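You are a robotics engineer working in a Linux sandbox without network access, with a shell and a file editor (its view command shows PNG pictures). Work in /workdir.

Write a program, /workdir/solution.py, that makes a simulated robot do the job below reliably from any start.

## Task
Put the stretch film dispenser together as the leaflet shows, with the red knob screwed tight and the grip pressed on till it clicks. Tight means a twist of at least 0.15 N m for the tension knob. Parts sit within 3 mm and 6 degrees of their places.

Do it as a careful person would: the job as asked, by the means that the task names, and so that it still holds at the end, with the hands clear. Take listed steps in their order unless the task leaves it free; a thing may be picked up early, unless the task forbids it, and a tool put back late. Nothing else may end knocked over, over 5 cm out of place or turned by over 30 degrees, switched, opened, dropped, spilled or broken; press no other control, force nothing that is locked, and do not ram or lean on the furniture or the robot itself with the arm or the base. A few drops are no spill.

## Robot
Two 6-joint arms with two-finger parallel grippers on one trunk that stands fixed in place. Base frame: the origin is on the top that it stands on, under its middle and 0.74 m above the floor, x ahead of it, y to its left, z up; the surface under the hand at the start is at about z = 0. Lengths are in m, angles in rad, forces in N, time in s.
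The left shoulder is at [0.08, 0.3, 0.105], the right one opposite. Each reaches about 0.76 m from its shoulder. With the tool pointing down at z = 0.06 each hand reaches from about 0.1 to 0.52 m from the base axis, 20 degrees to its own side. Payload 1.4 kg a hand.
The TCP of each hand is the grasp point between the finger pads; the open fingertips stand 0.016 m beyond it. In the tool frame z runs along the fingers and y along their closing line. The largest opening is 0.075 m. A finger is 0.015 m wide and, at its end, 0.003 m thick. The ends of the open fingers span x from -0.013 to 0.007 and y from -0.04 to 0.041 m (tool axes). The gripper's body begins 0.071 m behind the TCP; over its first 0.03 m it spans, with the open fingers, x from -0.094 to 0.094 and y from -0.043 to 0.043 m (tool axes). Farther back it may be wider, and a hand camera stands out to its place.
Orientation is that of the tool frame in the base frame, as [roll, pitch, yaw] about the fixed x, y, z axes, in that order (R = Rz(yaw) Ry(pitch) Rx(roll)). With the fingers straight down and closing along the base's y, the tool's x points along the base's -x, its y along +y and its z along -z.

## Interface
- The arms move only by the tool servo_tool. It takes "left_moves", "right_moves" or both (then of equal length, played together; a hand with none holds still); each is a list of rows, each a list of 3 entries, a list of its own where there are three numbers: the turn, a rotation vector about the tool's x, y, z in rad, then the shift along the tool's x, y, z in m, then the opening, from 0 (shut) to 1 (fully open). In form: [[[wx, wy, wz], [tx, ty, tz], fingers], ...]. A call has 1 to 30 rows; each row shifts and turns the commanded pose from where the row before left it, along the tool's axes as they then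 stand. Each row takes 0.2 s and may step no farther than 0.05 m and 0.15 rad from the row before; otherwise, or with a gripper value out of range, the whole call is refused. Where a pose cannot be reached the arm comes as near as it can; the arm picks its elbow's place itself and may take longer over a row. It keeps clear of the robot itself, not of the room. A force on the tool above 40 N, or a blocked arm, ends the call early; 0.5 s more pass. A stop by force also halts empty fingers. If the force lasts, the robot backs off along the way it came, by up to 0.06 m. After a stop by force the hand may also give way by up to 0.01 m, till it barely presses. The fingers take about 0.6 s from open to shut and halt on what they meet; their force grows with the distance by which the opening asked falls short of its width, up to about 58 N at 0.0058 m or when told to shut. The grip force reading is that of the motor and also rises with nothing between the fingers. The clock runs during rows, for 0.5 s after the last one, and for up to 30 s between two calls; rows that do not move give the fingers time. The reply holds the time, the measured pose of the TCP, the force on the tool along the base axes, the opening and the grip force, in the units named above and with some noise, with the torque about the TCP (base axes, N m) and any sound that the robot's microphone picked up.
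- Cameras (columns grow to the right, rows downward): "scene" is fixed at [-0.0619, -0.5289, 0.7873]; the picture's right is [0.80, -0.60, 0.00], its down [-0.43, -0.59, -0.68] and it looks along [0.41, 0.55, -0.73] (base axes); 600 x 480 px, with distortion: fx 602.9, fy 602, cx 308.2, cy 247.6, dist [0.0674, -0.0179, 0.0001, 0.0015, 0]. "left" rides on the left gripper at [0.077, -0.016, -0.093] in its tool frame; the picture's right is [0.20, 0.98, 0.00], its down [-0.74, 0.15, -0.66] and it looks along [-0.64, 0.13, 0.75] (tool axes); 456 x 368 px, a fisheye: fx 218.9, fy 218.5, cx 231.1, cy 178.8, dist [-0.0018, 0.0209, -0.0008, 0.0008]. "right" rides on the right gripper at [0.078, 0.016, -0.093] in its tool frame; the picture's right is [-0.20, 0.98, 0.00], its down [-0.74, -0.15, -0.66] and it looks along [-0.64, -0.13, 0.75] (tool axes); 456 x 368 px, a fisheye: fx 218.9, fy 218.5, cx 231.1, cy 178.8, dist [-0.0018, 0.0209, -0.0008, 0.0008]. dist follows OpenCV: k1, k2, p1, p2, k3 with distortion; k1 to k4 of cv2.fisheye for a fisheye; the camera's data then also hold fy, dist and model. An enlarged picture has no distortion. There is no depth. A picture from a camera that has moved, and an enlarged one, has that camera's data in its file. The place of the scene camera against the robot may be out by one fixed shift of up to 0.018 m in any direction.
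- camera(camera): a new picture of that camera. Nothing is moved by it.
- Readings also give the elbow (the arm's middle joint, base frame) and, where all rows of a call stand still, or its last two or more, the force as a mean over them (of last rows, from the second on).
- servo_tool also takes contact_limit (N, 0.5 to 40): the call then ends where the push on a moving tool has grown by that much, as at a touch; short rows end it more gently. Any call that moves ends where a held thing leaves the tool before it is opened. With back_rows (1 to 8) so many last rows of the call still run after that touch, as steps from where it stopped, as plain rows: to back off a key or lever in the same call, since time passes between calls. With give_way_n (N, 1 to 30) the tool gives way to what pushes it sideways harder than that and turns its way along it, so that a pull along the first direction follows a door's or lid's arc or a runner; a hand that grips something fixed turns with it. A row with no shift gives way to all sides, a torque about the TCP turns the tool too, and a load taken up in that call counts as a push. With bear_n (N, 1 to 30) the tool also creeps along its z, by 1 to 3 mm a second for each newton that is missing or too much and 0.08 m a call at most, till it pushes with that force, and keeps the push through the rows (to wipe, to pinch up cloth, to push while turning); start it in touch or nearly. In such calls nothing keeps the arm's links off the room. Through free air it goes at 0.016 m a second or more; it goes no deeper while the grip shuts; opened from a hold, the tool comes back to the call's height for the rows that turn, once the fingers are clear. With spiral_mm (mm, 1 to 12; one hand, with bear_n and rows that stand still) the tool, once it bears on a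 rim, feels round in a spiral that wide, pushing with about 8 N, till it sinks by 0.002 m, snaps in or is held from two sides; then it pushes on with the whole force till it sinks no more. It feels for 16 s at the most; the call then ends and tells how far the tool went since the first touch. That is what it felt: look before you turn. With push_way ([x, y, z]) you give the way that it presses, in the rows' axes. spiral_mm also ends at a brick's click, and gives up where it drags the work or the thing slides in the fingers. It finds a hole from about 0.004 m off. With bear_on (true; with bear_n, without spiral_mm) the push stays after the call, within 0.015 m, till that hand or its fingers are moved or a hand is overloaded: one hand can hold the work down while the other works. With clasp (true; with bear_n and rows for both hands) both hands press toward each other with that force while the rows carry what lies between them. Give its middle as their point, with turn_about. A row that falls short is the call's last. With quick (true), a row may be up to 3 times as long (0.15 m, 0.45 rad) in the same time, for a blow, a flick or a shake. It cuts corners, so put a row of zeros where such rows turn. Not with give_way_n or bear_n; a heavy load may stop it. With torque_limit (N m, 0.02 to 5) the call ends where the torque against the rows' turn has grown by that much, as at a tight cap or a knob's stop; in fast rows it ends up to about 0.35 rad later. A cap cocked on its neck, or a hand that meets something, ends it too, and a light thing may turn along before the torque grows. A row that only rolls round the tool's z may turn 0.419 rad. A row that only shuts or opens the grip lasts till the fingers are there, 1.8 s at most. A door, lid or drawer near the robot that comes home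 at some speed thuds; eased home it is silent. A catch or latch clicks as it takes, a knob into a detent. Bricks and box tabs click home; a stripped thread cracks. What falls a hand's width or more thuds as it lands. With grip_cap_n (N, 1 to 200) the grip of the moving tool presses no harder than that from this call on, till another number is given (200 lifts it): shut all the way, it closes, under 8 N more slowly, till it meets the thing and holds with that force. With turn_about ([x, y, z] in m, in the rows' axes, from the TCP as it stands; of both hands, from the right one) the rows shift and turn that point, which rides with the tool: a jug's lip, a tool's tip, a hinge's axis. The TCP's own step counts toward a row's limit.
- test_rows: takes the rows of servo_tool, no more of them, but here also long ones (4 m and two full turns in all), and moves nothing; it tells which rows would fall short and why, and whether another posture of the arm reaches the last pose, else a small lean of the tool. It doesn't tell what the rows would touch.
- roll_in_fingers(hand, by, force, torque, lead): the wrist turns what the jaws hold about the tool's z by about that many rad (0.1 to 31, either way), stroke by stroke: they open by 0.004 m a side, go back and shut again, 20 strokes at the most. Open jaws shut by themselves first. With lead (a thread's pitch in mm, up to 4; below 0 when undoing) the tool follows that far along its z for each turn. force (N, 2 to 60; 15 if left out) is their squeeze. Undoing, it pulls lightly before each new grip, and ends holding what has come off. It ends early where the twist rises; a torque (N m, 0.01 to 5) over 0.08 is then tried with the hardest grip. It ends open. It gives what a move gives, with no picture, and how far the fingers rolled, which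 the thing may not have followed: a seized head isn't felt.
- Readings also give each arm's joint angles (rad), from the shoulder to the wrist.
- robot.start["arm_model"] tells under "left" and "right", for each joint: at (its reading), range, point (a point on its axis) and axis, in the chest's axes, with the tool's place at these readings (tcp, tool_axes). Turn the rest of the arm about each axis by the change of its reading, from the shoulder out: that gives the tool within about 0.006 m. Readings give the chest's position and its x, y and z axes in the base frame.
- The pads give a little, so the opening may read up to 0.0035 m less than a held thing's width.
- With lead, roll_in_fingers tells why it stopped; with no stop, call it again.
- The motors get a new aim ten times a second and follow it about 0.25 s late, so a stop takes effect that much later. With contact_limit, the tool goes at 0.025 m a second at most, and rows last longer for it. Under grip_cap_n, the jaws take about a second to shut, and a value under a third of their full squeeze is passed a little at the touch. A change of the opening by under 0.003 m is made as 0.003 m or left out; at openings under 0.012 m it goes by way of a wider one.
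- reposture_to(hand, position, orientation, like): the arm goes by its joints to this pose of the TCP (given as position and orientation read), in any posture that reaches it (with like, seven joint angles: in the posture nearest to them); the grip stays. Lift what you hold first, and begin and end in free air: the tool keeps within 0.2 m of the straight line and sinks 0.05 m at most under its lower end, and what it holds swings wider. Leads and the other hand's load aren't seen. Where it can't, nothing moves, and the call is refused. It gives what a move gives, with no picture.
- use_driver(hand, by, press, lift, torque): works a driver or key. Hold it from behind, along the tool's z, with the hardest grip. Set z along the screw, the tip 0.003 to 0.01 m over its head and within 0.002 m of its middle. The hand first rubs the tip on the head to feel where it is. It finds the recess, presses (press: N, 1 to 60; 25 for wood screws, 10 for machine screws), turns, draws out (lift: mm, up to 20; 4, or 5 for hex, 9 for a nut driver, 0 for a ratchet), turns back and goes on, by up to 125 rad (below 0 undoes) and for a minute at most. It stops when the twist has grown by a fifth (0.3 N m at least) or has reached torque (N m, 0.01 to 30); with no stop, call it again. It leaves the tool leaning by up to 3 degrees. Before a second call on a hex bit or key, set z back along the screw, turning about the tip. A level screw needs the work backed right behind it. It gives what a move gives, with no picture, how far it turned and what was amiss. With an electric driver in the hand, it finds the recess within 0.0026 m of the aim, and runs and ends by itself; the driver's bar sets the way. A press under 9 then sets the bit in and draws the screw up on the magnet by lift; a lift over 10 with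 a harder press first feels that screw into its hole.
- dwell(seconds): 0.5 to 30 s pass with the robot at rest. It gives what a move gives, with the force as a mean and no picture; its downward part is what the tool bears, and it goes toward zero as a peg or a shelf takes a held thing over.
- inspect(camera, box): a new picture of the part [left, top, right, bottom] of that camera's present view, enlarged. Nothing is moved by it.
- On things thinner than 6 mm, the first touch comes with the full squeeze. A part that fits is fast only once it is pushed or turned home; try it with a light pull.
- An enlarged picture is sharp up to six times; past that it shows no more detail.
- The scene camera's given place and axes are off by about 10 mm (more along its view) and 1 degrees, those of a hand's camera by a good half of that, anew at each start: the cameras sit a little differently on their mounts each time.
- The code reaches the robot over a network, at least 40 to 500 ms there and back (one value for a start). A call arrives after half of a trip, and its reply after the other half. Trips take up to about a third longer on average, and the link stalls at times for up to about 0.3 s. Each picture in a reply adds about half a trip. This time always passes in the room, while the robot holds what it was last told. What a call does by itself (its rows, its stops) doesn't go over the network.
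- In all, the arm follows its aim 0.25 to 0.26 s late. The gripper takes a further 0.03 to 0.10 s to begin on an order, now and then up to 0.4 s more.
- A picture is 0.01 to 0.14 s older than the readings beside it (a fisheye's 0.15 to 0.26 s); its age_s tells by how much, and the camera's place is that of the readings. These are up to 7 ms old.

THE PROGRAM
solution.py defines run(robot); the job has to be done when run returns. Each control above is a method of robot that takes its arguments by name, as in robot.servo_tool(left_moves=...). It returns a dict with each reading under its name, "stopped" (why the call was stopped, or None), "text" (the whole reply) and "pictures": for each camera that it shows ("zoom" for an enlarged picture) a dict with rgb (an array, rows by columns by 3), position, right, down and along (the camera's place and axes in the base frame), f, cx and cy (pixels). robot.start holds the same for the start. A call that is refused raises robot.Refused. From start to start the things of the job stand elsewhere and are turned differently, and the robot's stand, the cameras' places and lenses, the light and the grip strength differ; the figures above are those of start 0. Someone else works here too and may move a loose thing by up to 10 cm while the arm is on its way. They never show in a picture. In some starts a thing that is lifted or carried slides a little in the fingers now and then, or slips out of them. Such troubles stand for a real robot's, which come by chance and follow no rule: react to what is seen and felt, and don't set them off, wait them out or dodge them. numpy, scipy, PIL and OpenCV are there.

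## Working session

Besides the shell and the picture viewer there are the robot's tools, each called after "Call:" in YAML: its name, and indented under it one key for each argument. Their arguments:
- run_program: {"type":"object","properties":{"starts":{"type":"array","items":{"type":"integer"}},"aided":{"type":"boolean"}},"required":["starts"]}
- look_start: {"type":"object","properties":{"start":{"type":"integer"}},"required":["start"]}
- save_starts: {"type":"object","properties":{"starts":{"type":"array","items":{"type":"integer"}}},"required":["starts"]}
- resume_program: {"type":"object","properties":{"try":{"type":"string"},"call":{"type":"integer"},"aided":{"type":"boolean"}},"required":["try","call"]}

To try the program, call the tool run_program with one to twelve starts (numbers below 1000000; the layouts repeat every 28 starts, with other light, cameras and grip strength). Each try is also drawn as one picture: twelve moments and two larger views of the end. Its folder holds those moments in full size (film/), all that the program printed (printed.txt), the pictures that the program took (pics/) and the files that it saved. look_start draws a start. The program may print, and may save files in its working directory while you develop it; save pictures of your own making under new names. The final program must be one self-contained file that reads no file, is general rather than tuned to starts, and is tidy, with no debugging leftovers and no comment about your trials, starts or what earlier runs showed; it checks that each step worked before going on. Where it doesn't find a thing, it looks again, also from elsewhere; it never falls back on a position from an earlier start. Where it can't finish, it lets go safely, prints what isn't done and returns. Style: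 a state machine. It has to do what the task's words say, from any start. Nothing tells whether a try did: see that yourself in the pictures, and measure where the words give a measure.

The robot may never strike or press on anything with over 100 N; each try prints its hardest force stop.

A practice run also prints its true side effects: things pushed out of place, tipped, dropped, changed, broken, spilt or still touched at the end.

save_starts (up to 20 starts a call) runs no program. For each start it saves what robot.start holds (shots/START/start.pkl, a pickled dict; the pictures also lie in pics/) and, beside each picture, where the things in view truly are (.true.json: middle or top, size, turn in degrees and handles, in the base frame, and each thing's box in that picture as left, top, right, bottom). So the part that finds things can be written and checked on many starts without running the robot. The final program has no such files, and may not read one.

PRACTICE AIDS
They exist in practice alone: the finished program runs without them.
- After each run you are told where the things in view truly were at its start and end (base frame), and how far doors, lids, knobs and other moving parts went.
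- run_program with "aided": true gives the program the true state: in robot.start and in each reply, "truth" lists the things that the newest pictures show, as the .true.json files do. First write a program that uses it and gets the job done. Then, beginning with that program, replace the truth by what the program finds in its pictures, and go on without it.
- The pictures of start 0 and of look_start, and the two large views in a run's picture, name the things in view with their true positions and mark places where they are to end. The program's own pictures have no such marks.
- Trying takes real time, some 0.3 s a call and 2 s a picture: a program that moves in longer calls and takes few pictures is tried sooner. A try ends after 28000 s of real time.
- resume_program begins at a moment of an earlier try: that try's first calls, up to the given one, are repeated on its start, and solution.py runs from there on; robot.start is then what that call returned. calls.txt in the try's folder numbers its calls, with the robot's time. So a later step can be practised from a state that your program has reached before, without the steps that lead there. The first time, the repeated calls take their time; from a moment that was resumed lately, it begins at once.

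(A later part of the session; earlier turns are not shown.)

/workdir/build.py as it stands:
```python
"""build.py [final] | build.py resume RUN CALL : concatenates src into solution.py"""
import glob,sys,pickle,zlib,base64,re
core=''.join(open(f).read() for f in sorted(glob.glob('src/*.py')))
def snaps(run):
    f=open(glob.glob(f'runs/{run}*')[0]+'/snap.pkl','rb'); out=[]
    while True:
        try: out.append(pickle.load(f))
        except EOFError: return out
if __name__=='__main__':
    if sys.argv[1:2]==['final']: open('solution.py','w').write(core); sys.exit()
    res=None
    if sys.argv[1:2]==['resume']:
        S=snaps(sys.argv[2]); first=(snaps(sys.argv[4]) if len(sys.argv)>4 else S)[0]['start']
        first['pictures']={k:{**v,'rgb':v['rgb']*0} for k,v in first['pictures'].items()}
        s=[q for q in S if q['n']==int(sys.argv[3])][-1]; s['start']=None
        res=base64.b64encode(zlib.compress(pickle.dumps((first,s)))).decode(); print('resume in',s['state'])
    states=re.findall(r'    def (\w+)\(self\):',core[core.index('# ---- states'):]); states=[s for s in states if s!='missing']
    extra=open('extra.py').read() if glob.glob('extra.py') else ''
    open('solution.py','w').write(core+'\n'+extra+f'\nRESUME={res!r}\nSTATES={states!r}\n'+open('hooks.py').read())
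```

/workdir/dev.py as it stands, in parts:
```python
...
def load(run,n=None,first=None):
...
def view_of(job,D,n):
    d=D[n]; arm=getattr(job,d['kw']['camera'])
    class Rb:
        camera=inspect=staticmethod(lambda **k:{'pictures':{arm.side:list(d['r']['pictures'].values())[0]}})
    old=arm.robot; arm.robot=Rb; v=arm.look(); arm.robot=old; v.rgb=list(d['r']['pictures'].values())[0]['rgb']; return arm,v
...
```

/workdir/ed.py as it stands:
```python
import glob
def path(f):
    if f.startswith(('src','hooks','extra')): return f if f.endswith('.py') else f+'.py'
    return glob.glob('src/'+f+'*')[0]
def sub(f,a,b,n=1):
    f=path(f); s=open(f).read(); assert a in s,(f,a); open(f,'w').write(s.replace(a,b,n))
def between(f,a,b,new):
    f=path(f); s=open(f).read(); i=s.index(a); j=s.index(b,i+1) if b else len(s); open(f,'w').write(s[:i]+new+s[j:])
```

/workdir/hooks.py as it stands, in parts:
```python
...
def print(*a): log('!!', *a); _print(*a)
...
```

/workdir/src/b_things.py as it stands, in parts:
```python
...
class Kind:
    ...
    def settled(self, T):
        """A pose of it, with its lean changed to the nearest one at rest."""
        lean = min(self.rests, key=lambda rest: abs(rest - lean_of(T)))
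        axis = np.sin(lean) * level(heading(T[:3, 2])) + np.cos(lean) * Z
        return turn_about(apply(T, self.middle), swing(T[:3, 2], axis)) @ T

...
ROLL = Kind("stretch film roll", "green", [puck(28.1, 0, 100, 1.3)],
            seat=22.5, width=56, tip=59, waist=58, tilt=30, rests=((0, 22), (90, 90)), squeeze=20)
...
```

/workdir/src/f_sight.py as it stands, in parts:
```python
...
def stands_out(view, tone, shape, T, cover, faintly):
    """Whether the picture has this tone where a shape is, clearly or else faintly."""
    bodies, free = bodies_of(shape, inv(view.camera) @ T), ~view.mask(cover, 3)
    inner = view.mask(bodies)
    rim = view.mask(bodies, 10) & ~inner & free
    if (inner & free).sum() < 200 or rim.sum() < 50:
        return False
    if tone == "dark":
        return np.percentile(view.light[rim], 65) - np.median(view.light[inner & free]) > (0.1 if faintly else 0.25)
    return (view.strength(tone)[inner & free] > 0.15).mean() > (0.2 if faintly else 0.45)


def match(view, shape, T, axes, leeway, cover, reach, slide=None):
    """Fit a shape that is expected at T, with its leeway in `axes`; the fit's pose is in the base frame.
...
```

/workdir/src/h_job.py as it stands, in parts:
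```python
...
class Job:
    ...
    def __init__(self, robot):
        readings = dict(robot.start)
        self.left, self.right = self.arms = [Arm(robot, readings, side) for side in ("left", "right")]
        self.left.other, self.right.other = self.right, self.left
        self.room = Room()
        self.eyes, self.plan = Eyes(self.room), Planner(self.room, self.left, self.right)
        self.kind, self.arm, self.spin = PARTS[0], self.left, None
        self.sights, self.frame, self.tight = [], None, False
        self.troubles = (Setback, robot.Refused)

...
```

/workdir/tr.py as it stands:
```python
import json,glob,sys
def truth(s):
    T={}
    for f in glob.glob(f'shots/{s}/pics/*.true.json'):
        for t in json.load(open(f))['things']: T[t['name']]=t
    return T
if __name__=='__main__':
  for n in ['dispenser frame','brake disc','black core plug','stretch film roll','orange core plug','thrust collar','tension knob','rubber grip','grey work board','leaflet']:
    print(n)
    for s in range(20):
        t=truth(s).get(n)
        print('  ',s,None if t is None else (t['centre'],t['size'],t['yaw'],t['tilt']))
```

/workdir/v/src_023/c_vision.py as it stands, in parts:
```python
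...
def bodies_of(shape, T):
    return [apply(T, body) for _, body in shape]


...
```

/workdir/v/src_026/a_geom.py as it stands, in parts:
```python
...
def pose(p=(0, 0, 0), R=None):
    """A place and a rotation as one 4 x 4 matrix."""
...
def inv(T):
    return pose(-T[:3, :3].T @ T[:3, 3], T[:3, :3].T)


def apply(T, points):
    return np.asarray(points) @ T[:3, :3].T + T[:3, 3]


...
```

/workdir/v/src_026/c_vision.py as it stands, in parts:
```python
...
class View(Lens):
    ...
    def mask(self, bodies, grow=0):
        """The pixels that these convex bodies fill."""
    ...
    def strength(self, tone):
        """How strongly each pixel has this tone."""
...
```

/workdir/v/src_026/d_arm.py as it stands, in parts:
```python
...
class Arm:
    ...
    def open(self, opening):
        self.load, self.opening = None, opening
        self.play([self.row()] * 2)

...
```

View /workdir/v/a.png

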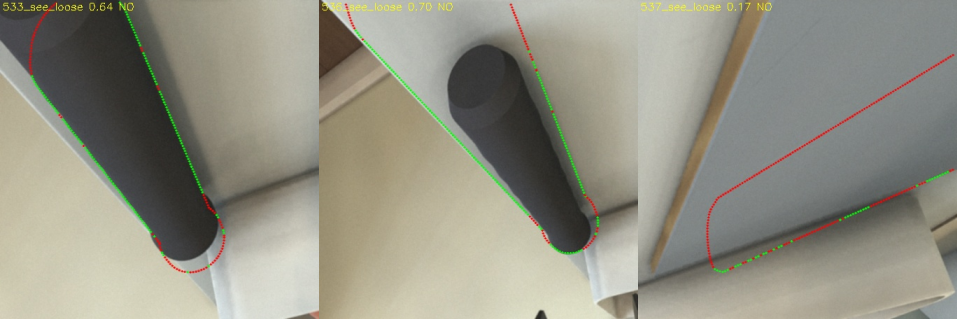

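```bash
cd /workdir && cat v/extra_drop.py; python3 - <<'E'
from ed import *
sub('h_job','self.troubles = (Setback, robot.Refused)','self.troubles = (Setback, robot.Refused, ValueError, cv2.error)')
E
python3 build.py; time python3 plan_test.py 2>&1 | tail -22 | cut -c1-170
```

```text
_thread = Job.thread; DROPPED = set()
def thread(self):
    arm, kind, room = self.arm, self.kind, self.room
    if kind in DROPPED: return _thread(self)
    DROPPED.add(kind); rng = np.random.default_rng(int(abs(room.frame[0, 3]) * 1e7) + PARTS.index(kind))
    self.use(arm); here = arm.tool
    for k in range(300):
        p = here[:3, 3] + [rng.uniform(-.03, .06), rng.uniform(-.05, .05), 0]; p[2] = rng.uniform(.09, .17); p[0] = np.clip(p[0], .27, .42)
        extra = rng.uniform(55, 120) if kind not in (GRIP,) else rng.uniform(0, 80)
        T = pose(p, tool_axes(arm.bearing(p) + rng.uniform(-1.5, 1.5), np.arcsin(-here[2, 0]) + extra * DEG))
        if arm.slack(T) > .12 and room.flight(arm, T) > .025 and room.route(arm, T)[1] <= 0: break
    else: return _thread(self)
    room.travel(arm, T); log('   DROP', kind.name, mm(p), 'extra', round(extra)); arm.open(FULL_OPENING); self.setbacks -= 1 * (self.setbacks > 0)
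    raise Setback('forced drop')
Job.thread = thread
def grip_knob(self):
    self.tight = True; self.lift_clear(self.left); return self.choose
Job.grip_knob = grip_knob
0 0.115 braL16 blaL16 strL84 oraR18> oraL68 thrL9 tenR24> tenL25 rubR47 12s
1 0.115 braL16 blaL26 strL78 oraR20> oraL49 thrL19 tenR22> tenL25 rubR4 10s
2 0.115 braL21 blaL16 strL98 oraR33> oraL49 thrL20 tenR68> tenL25 rubR82 8s
3 0.115 braL9 blaL20 thrR19> strL99 oraR14> oraL26 thrL49 tenR28> tenL25 rubR57 12s
4 0.115 braL10 blaL40 strL65 oraR19> oraL48 thrL22 tenR28> tenL25 rubR82 10s
5 0.115 braL21 blaL33 thrR19> strL69 oraR26> oraL26 thrL49 tenR16> tenL25 rubR82 14s
6 0.165 braL11 blaL21 strL60 oraR25> oraL49 thrL23 rubR18> tenR10> tenL24 rubR82 10s
7 0.065 braL16 blaL16 strL97 oraR17> oraL33 thrR16> thrL33 tenR14> tenL55 rubR44 13s
8 0.215 braL32 blaL4 strL101 oraL18 thrL17 tenR22> tenL42 rubR47 6s
9 0.115 braL18 blaL17 thrR20> strL82 oraR31> oraL26 thrL49 tenR25> tenL25 rubR64 13s
10 0.115 braL16 blaL21 strL85 oraR30> oraL49 thrL36 tenR37> tenL25 rubR13 9s
11 0.065 braL35 blaL15 thrR3> strL88 oraR16> oraL24 thrL33 tenR45> tenL55 rubR22> rubR67 12s
12 0.115 braL27 blaL34 strL67 oraL53 thrL20 tenR44> tenL25 rubR16> rubR82 7s
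13 0.215 braL16 blaL24 strL58 oraL16 thrL61 tenR12> tenL42 rubR56 6s
14 0.115 braL21 blaL16 strL96 oraR25> oraL68 thrL8 tenR24> tenL25 rubR72 9s
15 0.115 braL8> braL30 blaL54 strL88 oraR33> oraL52 thrL32 tenR29> tenL25 rubR10 13s
16 0.065 braL18 blaL19 strL98 oraR28> oraL33 thrL15 tenR15> tenL55 rubR82 10s
17 0.115 braL10 blaL26 strL72 oraR18> oraL49 thrL17 tenL40 rubR40 8s
18 0.115 braL7 blaL20 thrR22> strL84 oraR16> oraL26 thrL49 tenL40 rubR21 10s
19 0.115 braL21 blaL21 strL88 oraL28 thrL28 tenL40 rubR32 4s
real	3m15.549s
user	3m15.541s
sys	0m0.112s
```

```bash
cd /workdir && sed -i 's/; self.setbacks -= 1 \* (self.setbacks > 0)//' v/extra_drop.py && cp v/extra_drop.py extra.py && python3 build.py
```

```text
(no output)
```

Call:
run_program:
  starts: [90,91,92,94]
  aided: true

```text
start 90: the program ran to its end; ended at 354 s after 196 calls; force stops 0; side effects: none; picture: runs/029_start90/film.png
truly, at the start (base frame, m): brake disc middle [0.453, 0.205, 0.017], turned 83.0 degrees; black core plug middle [0.373, 0.425, 0.026], turned -117.0 degrees; stretch film roll middle [0.442, 0.335, 0.062], turned -123.0 degrees; orange core plug middle [0.433, -0.319, 0.027], turned 161.0 degrees; thrust collar middle [0.404, 0.01, 0.017], turned 111.0 degrees; tension knob middle [0.468, -0.15, 0.025], turned -23.0 degrees; rubber grip middle [0.402, -0.161, 0.029], turned 56.0 degrees; dispenser frame middle [0.325, 0.165, 0.09], turned -180.0 degrees; orange t-shirt middle [0.597, -0.297, 0.04], its own corners (two of the hem, then the upper outer ends) [[0.553, -0.304, 0.006], [0.598, -0.305, 0.005], [0.652, -0.375, 0.005], [0.584, -0.187, 0.005]], the middle of its top edge [0.644, -0.282, 0.006], 19% lying open; white clothes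 tub middle [0.599, -0.29, 0.038], turned -90.0 degrees; grey work board middle [0.325, 0.1, 0.009], turned -90.0 degrees; leaflet middle [0.599, 0.13, 0.133], turned -90.0 degrees
truly, at the end (base frame, m): black core plug middle [0.367, 0.165, 0.043], turned -164.0 degrees; stretch film roll middle [0.542, 0.479, 0.033], turned 56.0 degrees; orange core plug middle [0.433, -0.319, 0.027], turned 161.0 degrees; thrust collar middle [0.404, 0.01, 0.017], turned 111.0 degrees; tension knob middle [0.468, -0.15, 0.025], turned -23.0 degrees; rubber grip middle [0.393, -0.155, 0.029], turned 143.0 degrees; dispenser frame middle [0.325, 0.165, 0.09], turned 180.0 degrees; grey work board middle [0.325, 0.1, 0.009], turned -90.0 degrees; orange t-shirt middle [0.597, -0.297, 0.04], its own corners (two of the hem, then the upper outer ends) [[0.553, -0.304, 0.006], [0.598, -0.305, 0.005], [0.652, -0.375, 0.005], [0.584, -0.187, 0.005]], the middle of its top edge [0.644, -0.282, 0.006], 19% lying open; white clothes tub middle [0.599, -0.29, 0.038], turned -90.0 degrees; leaflet middle [0.599, 0.13, 0.133], turned -90.0 degrees
Setback: forced drop
Setback: forced drop
Setback: forced drop
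Setback: the stretch film roll cannot be gripped where it is
Setback: the stretch film roll cannot be gripped where it is
Setback: the stretch film roll cannot be gripped where it is
Setback: the stretch film roll cannot be gripped where it is
Setback: the stretch film roll cannot be gripped where it is
Setback: the stretch film roll cannot be gripped where it is
Setback: the stretch film roll cannot be gripped where it is
Setback: the stretch film roll cannot be gripped where it is
Setback: the stretch film roll cannot be gripped where it is
Setback: the stretch film roll cannot be gripped where it is
Setback: the stretch film roll cannot be gripped where it is
Setback: the stretch film roll cannot be gripped where it is
Setback: the stretch film roll cannot be gripped where it is
Setback: the stretch film roll cannot be gripped where it is
Setback: the stretch film roll cannot be gripped where it is
Setback: the stretch film roll cannot be gripped where it is
Setback: the stretch film roll cannot be gripped where it is
Setback: the stretch film roll cannot be gripped where it is
Not done: the stretch film roll is not fitted; the orange core plug is not fitted; the thrust collar is not fitted; the tension knob is not fitted; the rubber grip is not fitted; the knob is not tight; the grip has not clicked

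start 91: the program ran to its end; ended at 1132 s after 608 calls; force stops 0; side effects: none; picture: runs/029_start91/film.png
truly, at the start (base frame, m): brake disc middle [0.305, 0.2, 0.017], turned -90.0 degrees; black core plug middle [0.425, 0.353, 0.026], turned 103.0 degrees; stretch film roll middle [0.402, 0.247, 0.062], turned 158.0 degrees; orange core plug middle [0.381, -0.412, 0.027], turned -98.0 degrees; thrust collar middle [0.456, -0.178, 0.017], turned -113.0 degrees; tension knob middle [0.395, -0.254, 0.025], turned 18.0 degrees; rubber grip middle [0.394, -0.334, 0.029], turned 126.0 degrees; orange t-shirt middle [0.597, -0.397, 0.04], its own corners (two of the hem, then the upper outer ends) [[0.553, -0.404, 0.006], [0.598, -0.405, 0.005], [0.652, -0.475, 0.005], [0.584, -0.287, 0.005]], the middle of its top edge [0.644, -0.382, 0.006], 19% lying open; white clothes tub middle [0.599, -0.39, 0.038], turned -90.0 degrees; dispenser frame middle [0.325, 0.065, 0.09], turned -180.0 degrees; grey work board middle [0.325, 0.0, 0.009], turned -90.0 degrees; bundle of card pads middle [0.606, 0.52, 0.014], turned -87.0 degrees; leaflet middle [0.599, 0.03, 0.133], turned -90.0 degrees
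truly, at the end (base frame, m): brake disc middle [0.367, 0.065, 0.024], turned -69.0 degrees; black core plug middle [0.367, 0.065, 0.042], turned 53.0 degrees; stretch film roll middle [0.367, 0.065, 0.085], turned -153.0 degrees; orange core plug middle [0.368, 0.065, 0.129], turned 5.0 degrees; thrust collar middle [0.368, 0.066, 0.148], turned -11.0 degrees; tension knob middle [0.367, 0.065, 0.173], turned -38.0 degrees; rubber grip middle [0.269, 0.065, 0.075], turned -45.0 degrees; orange t-shirt middle [0.597, -0.397, 0.04], its own corners (two of the hem, then the upper outer ends) [[0.553, -0.404, 0.006], [0.598, -0.405, 0.005], [0.652, -0.475, 0.005], [0.584, -0.287, 0.005]], the middle of its top edge [0.644, -0.382, 0.006], 19% lying open; white clothes tub middle [0.599, -0.39, 0.038], turned -90.0 degrees; dispenser frame middle [0.325, 0.065, 0.09], turned 180.0 degrees; bundle of card pads middle [0.606, 0.52, 0.014], turned -87.0 degrees
Setback: forced drop
Setback: forced drop
Setback: forced drop
Setback: forced drop
Setback: forced drop
Setback: forced drop
Setback: forced drop
The dispenser is put together.

start 92: the program ran to its end; ended at 1063 s after 586 calls; force stops 0; side effects: none; picture: runs/029_start92/film.png
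truly, at the start (base frame, m): brake disc middle [0.413, 0.074, 0.017], turned 141.0 degrees; black core plug middle [0.388, 0.493, 0.026], turned -75.0 degrees; stretch film roll middle [0.369, 0.415, 0.062], turned 180.0 degrees; orange core plug middle [0.446, -0.097, 0.027], turned -105.0 degrees; thrust collar middle [0.45, -0.022, 0.017], turned 115.0 degrees; tension knob middle [0.393, -0.265, 0.025], turned 89.0 degrees; rubber grip middle [0.303, -0.253, 0.029], turned -1.0 degrees; orange t-shirt middle [0.597, -0.247, 0.04], its own corners (two of the hem, then the upper outer ends) [[0.553, -0.254, 0.006], [0.598, -0.255, 0.005], [0.652, -0.325, 0.005], [0.584, -0.137, 0.005]], the middle of its top edge [0.644, -0.232, 0.006], 19% lying open; white clothes tub middle [0.599, -0.24, 0.038], turned -90.0 degrees; dispenser frame middle [0.325, 0.215, 0.09], turned -180.0 degrees; grey work board middle [0.325, 0.15, 0.009], turned -90.0 degrees; bundle of card pads middle [0.606, 0.67, 0.014], turned -87.0 degrees
truly, at the end (base frame, m): brake disc middle [0.367, 0.215, 0.024], turned 105.0 degrees; black core plug middle [0.368, 0.215, 0.042], turned -33.0 degrees; stretch film roll middle [0.368, 0.215, 0.085], turned -61.0 degrees; orange core plug middle [0.368, 0.215, 0.129], turned -61.0 degrees; thrust collar middle [0.368, 0.215, 0.148], turned -125.0 degrees; tension knob middle [0.367, 0.215, 0.173], turned -150.0 degrees; rubber grip middle [0.269, 0.215, 0.075], turned -157.0 degrees; dispenser frame middle [0.325, 0.215, 0.09], turned 180.0 degrees; grey work board middle [0.325, 0.15, 0.009], turned -90.0 degrees; leaflet middle [0.599, 0.18, 0.133], turned -90.0 degrees; orange t-shirt middle [0.597, -0.247, 0.04], its own corners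 (two of the hem, then the upper outer ends) [[0.553, -0.254, 0.006], [0.598, -0.255, 0.005], [0.652, -0.325, 0.005], [0.584, -0.137, 0.005]], the middle of its top edge [0.644, -0.232, 0.006], 19% lying open; white clothes tub middle [0.599, -0.24, 0.038], turned -90.0 degrees
Setback: forced drop
Setback: there is too little room round the black core plug
Setback: forced drop
Setback: forced drop
Setback: forced drop
Setback: forced drop
Setback: the rubber grip is not in the hand
Setback: forced drop
The dispenser is put together.

start 94: the program ran to its end; ended at 1144 s after 623 calls; force stops 0; side effects: none; picture: runs/029_start94/film.png
truly, at the start (base frame, m): brake disc middle [0.433, 0.203, 0.017], turned -75.0 degrees; black core plug middle [0.398, 0.4, 0.026], turned 45.0 degrees; stretch film roll middle [0.419, 0.306, 0.062], turned -90.0 degrees; orange core plug middle [0.303, -0.256, 0.027], turned 7.0 degrees; thrust collar middle [0.431, -0.1, 0.017], turned -117.0 degrees; tension knob middle [0.359, -0.361, 0.025], turned 162.0 degrees; rubber grip middle [0.442, -0.316, 0.029], turned -139.0 degrees; dispenser frame middle [0.325, 0.115, 0.09], turned -180.0 degrees; orange t-shirt middle [0.597, -0.347, 0.04], its own corners (two of the hem, then the upper outer ends) [[0.553, -0.354, 0.006], [0.598, -0.355, 0.005], [0.652, -0.425, 0.005], [0.584, -0.237, 0.005]], the middle of its top edge [0.644, -0.332, 0.006], 19% lying open; white clothes tub middle [0.599, -0.34, 0.038], turned -90.0 degrees; grey work board middle [0.325, 0.05, 0.009], turned -90.0 degrees; leaflet middle [0.599, 0.08, 0.133], turned -90.0 degrees; bundle of card pads middle [0.606, 0.57, 0.014], turned -87.0 degrees
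truly, at the end (base frame, m): black core plug middle [0.367, 0.116, 0.042], turned 135.0 degrees; stretch film roll middle [0.366, 0.116, 0.085], turned -44.0 degrees; orange core plug middle [0.367, 0.116, 0.129], turned -110.0 degrees; thrust collar middle [0.368, 0.114, 0.148], turned -158.0 degrees; tension knob middle [0.367, 0.115, 0.173], turned -160.0 degrees; rubber grip middle [0.269, 0.115, 0.075], turned -69.0 degrees; dispenser frame middle [0.325, 0.115, 0.09], turned -180.0 degrees; orange t-shirt middle [0.597, -0.347, 0.04], its own corners (two of the hem, then the upper outer ends) [[0.553, -0.354, 0.006], [0.598, -0.355, 0.005], [0.652, -0.425, 0.005], [0.584, -0.237, 0.005]], the middle of its top edge [0.644, -0.332, 0.006], 19% lying open; white clothes tub middle [0.599, -0.34, 0.038], turned -90.0 degrees; grey work board middle [0.325, 0.05, 0.009], turned -90.0 degrees; bundle of card pads middle [0.606, 0.57, 0.014], turned -87.0 degrees
Setback: forced drop
Setback: forced drop
Setback: forced drop
Setback: the stretch film roll was not seen where it had been
Setback: the stretch film roll was not seen where it had been
Setback: the stretch film roll was not seen where it had been
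Setback: the stretch film roll was not seen where it had been
Setback: the stretch film roll was not seen where it had been
Setback: forced drop
Setback: forced drop
Setback: forced drop
Setback: forced drop
The dispenser is put together.
```

```bash
cd /workdir && : > extra.py; python3 - <<'E'
import json,glob
for k in (0,7,8):
    seen=set()
    for f in glob.glob(f'shots/{k}/pics/*.true.json'):
        for t in json.load(open(f)) if isinstance(json.load(open(f)),list) else json.load(open(f)).get('things',[]):
            if t['name'] in ('leaflet','bundle of card pads','white clothes tub','grey work board','dispenser frame') and t['name'] not in seen:
                seen.add(t['name']); print(k,t['name'],t.get('centre'),t.get('size'),t.get('yaw'),t.get('tilt'))
E
grep -nE "DROP stretch|see_loose.*stretch|!!" runs/029_start94/log.txt | sed -n '/DROP stretch/,$p' | cut -c1-175 | grep -v "NO 0.[0-3]" | head -34
```

```text
0 dispenser frame [0.325, 0.115, 0.09] [0.17, 0.08, 0.156] -180.0 0
0 white clothes tub [0.599, -0.34, 0.038] [0.29, 0.18, 0.075] -90.0 0
0 grey work board [0.325, 0.05, 0.009] [0.86, 0.34, 0.017] -90.0 0
0 leaflet [0.599, 0.08, 0.133] [0.42, 0.193, 0.265] -90.0 0
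0 bundle of card pads [0.606, 0.57, 0.014] [0.21, 0.16, 0.028] -87.0 0
7 white clothes tub [0.599, -0.39, 0.038] [0.29, 0.18, 0.075] -90.0 0
7 dispenser frame [0.325, 0.065, 0.09] [0.17, 0.08, 0.156] -180.0 0
7 grey work board [0.325, 0.0, 0.009] [0.86, 0.34, 0.017] -90.0 0
7 bundle of card pads [0.606, 0.52, 0.014] [0.21, 0.16, 0.028] -87.0 0
7 leaflet [0.599, 0.03, 0.133] [0.42, 0.193, 0.265] -90.0 0
8 white clothes tub [0.599, -0.24, 0.038] [0.29, 0.18, 0.075] -90.0 0
8 dispenser frame [0.325, 0.215, 0.09] [0.17, 0.08, 0.156] -180.0 0
8 grey work board [0.325, 0.15, 0.009] [0.86, 0.34, 0.017] -90.0 0
8 bundle of card pads [0.606, 0.67, 0.014] [0.21, 0.16, 0.028] -87.0 0
284:   DROP stretch film roll [409.3 232.3 148.4] extra 65
286:!! Setback: forced drop
292:183_see_loose ok 0.97 n174 left stretch film roll [463.8 208.4  37.8] shift [-3.5  4.7 -2.3] lean 89 h 156 err [ 2.2  9.9 -1.7] ttilt 90
296:185_see_loose ok 0.95 n243 left stretch film roll [464.7 204.7  40.5] shift [ 0.9 -3.7  2.7] lean 90 h 156 err [3.2 6.4 0.7] ttilt 90
299:187_see_loose NO 0.79 n157 left stretch film roll [464.7 205.   40.5] shift [-0.   0.3 -0.1] lean 90 h 156 err [3.1 6.6 0.3] ttilt 90
302:190_see_loose ok 0.96 n217 left stretch film roll [465.1 206.6  41. ] shift [ 21.6 -10.2   0.9] lean 90 h 156 err [3.4 8.  1. ] ttilt 90
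303:!! Setback: the stretch film roll was not seen where it had been
308:192_see_loose ok 0.95 n250 left stretch film roll [465.  206.6  41. ] shift [-0.1 -0.  -0. ] lean 90 h 156 err [3.4 8.  1.1] ttilt 90
311:194_see_loose NO 0.79 n157 left stretch film roll [465.2 206.3  40.7] shift [ 0.2 -0.3 -0.3] lean 90 h 156 err [3.6 7.8 0.5] ttilt 90
314:197_see_loose ok 0.97 n230 left stretch film roll [465.2 206.4  40.7] shift [ 7.9 13.7  0.6] lean 90 h 156 err [3.6 7.9 0.8] ttilt 90
315:!! Setback: the stretch film roll was not seen where it had been
320:199_see_loose ok 0.97 n249 left stretch film roll [464.7 205.   40.9] shift [-0.5 -1.4  0.2] lean 90 h 156 err [3.1 6.6 1. ] ttilt 90
323:201_see_loose NO 0.78 n157 left stretch film roll [464.9 205.9  40.6] shift [ 0.2  0.9 -0.3] lean 90 h 156 err [3.4 7.5 0.5] ttilt 90
326:204_see_loose ok 0.96 n245 left stretch film roll [465.1 206.7  40.6] shift [ 1.  -1.   0.5] lean 90 h 156 err [3.5 8.2 0.7] ttilt 90
327:!! Setback: the stretch film roll was not seen where it had been
332:206_see_loose ok 0.95 n245 left stretch film roll [465.2 207.   40.6] shift [ 0.1  0.3 -0.1] lean 90 h 156 err [3.6 8.5 0.7] ttilt 90
335:208_see_loose NO 0.79 n158 left stretch film roll [465.6 206.3  40.5] shift [ 0.4 -0.7 -0. ] lean 90 h 156 err [4.1 8.  0.1] ttilt 90
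338:211_see_loose ok 0.94 n240 left stretch film roll [464.8 205.5  40.7] shift [0.9 0.5 0.6] lean 90 h 156 err [3.2 7.  0.8] ttilt 90
339:!! Setback: the stretch film roll was not seen where it had been
344:213_see_loose ok 0.97 n249 left stretch film roll [464.9 205.3  40.6] shift [ 0.1 -0.1 -0.2] lean 90 h 156 err [3.3 6.9 0.8] ttilt 90
347:215_see_loose NO 0.78 n156 left stretch film roll [464.8 205.2  40.5] shift [-0.1 -0.2 -0.1] lean 90 h 156 err [3.2 6.7 0.3] ttilt 90
350:218_see_loose ok 0.96 n248 left stretch film roll [465.  205.1  40.9] shift [1.  0.3 0.8] lean 90 h 156 err [3.5 6.8 1. ] ttilt 90
351:!! Setback: the stretch film roll was not seen where it had been
356:220_see_loose ok 0.96 n248 left stretch film roll [464.9 205.2  40.7] shift [-0.1  0.1 -0.2] lean 90 h 156 err [3.3 6.8 0.8] ttilt 90
359:222_see_loose ok 0.80 n161 left stretch film roll [465.1 205.6  40.6] shift [ 0.2  0.4 -0.2] lean 90 h 156 err [3.5 7.2 0.4] ttilt 90
381:236_see_loose ok 0.99 n218 left stretch film roll [271.1 289.5   8.7] shift [ 2.1 -0.3 -3.3] lean 0 h -54 err [-2.8  4.3 -3.3] ttilt 0
386:239_see_loose ok 1.00 n221 left stretch film roll [274.4 292.3  11.4] shift [3.4 2.8 2.7] lean 0 h -47 err [ 0.6  7.1 -0.6] ttilt 0
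389:241_see_loose ok 0.97 n198 left stretch film roll [274.9 292.6  11.4] shift [ 0.4  0.3 -0. ] lean 0 h -7 err [ 1.1  7.6 -0.6] ttilt 0
526:!! Setback: forced drop
648:!! Setback: forced drop
768:!! Setback: forced drop
888:!! Setback: forced drop
1004:!! The dispenser is put together.
```

```bash
cd /workdir && python3 ov.py 029_start94 3 0.9 185 187 222; cat > t36.py <<'E'
from dev import *
job,D=load('029_start94',187); arm,v=view_of(job,D,187)
T=job.room.loose[ROLL]
import pickle
f=open('runs/029_start94/mr.pkl','rb')
while True:
    m=pickle.load(f)
    if m['n']==187: break
T=m['poses'][0]; cov=[b.astype(float) for b in m['cover']]
fit=match(v,ROLL.shape,ROLL.settled(T),pose(apply(T,ROLL.middle)),[.03,.03,.005,.015,.015,.3],cov,.04)
inner=v.mask(bodies_of(ROLL.shape,inv(v.camera)@fit.pose)); free=~v.mask(cov,3)
print(fit.support,(v.strength('green')[inner&free]>0.15).mean(),(inner&free).sum(),((v.mask(bodies_of(ROLL.shape,inv(v.camera)@fit.pose),10)&~inner)&free).sum())
E
python3 t36.py; sed -n 64,74p src/c_vision.py
```

```text
0.765 0.4123017473831716 47099 10600
                cv2.fillConvexPoly(out, np.round(np.clip(uv[hull(uv)], -2e4, 2e4) * 8).astype(np.int32), 1, shift=3)
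        return cv2.dilate(out, np.ones((2 * grow + 1,) * 2, np.uint8)) > 0

    def strength(self, tone):
        """How strongly each pixel has this tone."""
        if tone == "dark":
            return np.where(norm(self.chroma) < 0.2, -self.light, -9)
        hue, spread = HUES[tone]
        off = wrap(np.arctan2(self.chroma[..., 1], self.chroma[..., 0]) - hue * DEG)
        return norm(self.chroma) * (np.abs(off) < spread * DEG)
```

View /workdir/v/a.png

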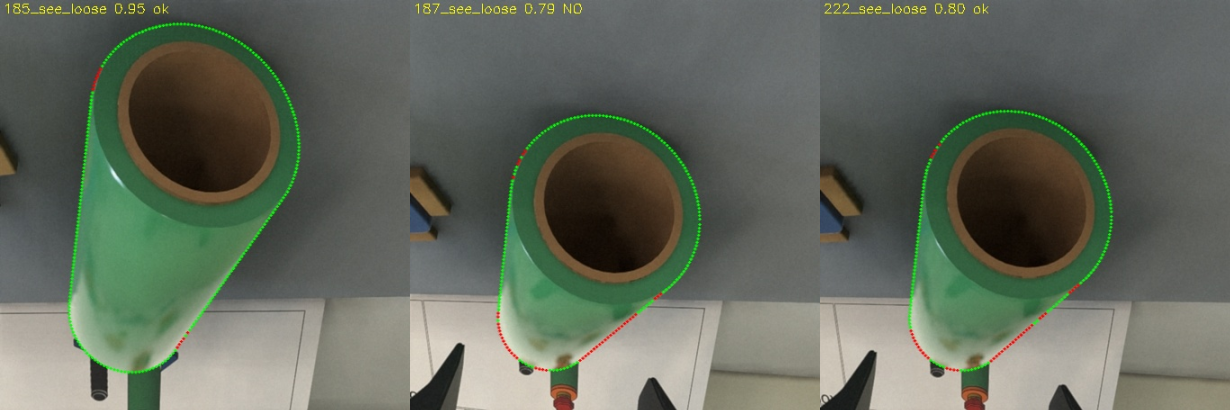

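```bash
cd /workdir && python3 - <<'E'
from ed import *
sub('f_sight','(0.2 if faintly else 0.45)','(0.2 if faintly else 0.35)')
E
wc -c extra.py; python3 lint.py; python3 build.py; mkdir -p v/src_030; cp src/*.py v/src_030/
```

```text
0 extra.py
1909 lines
```

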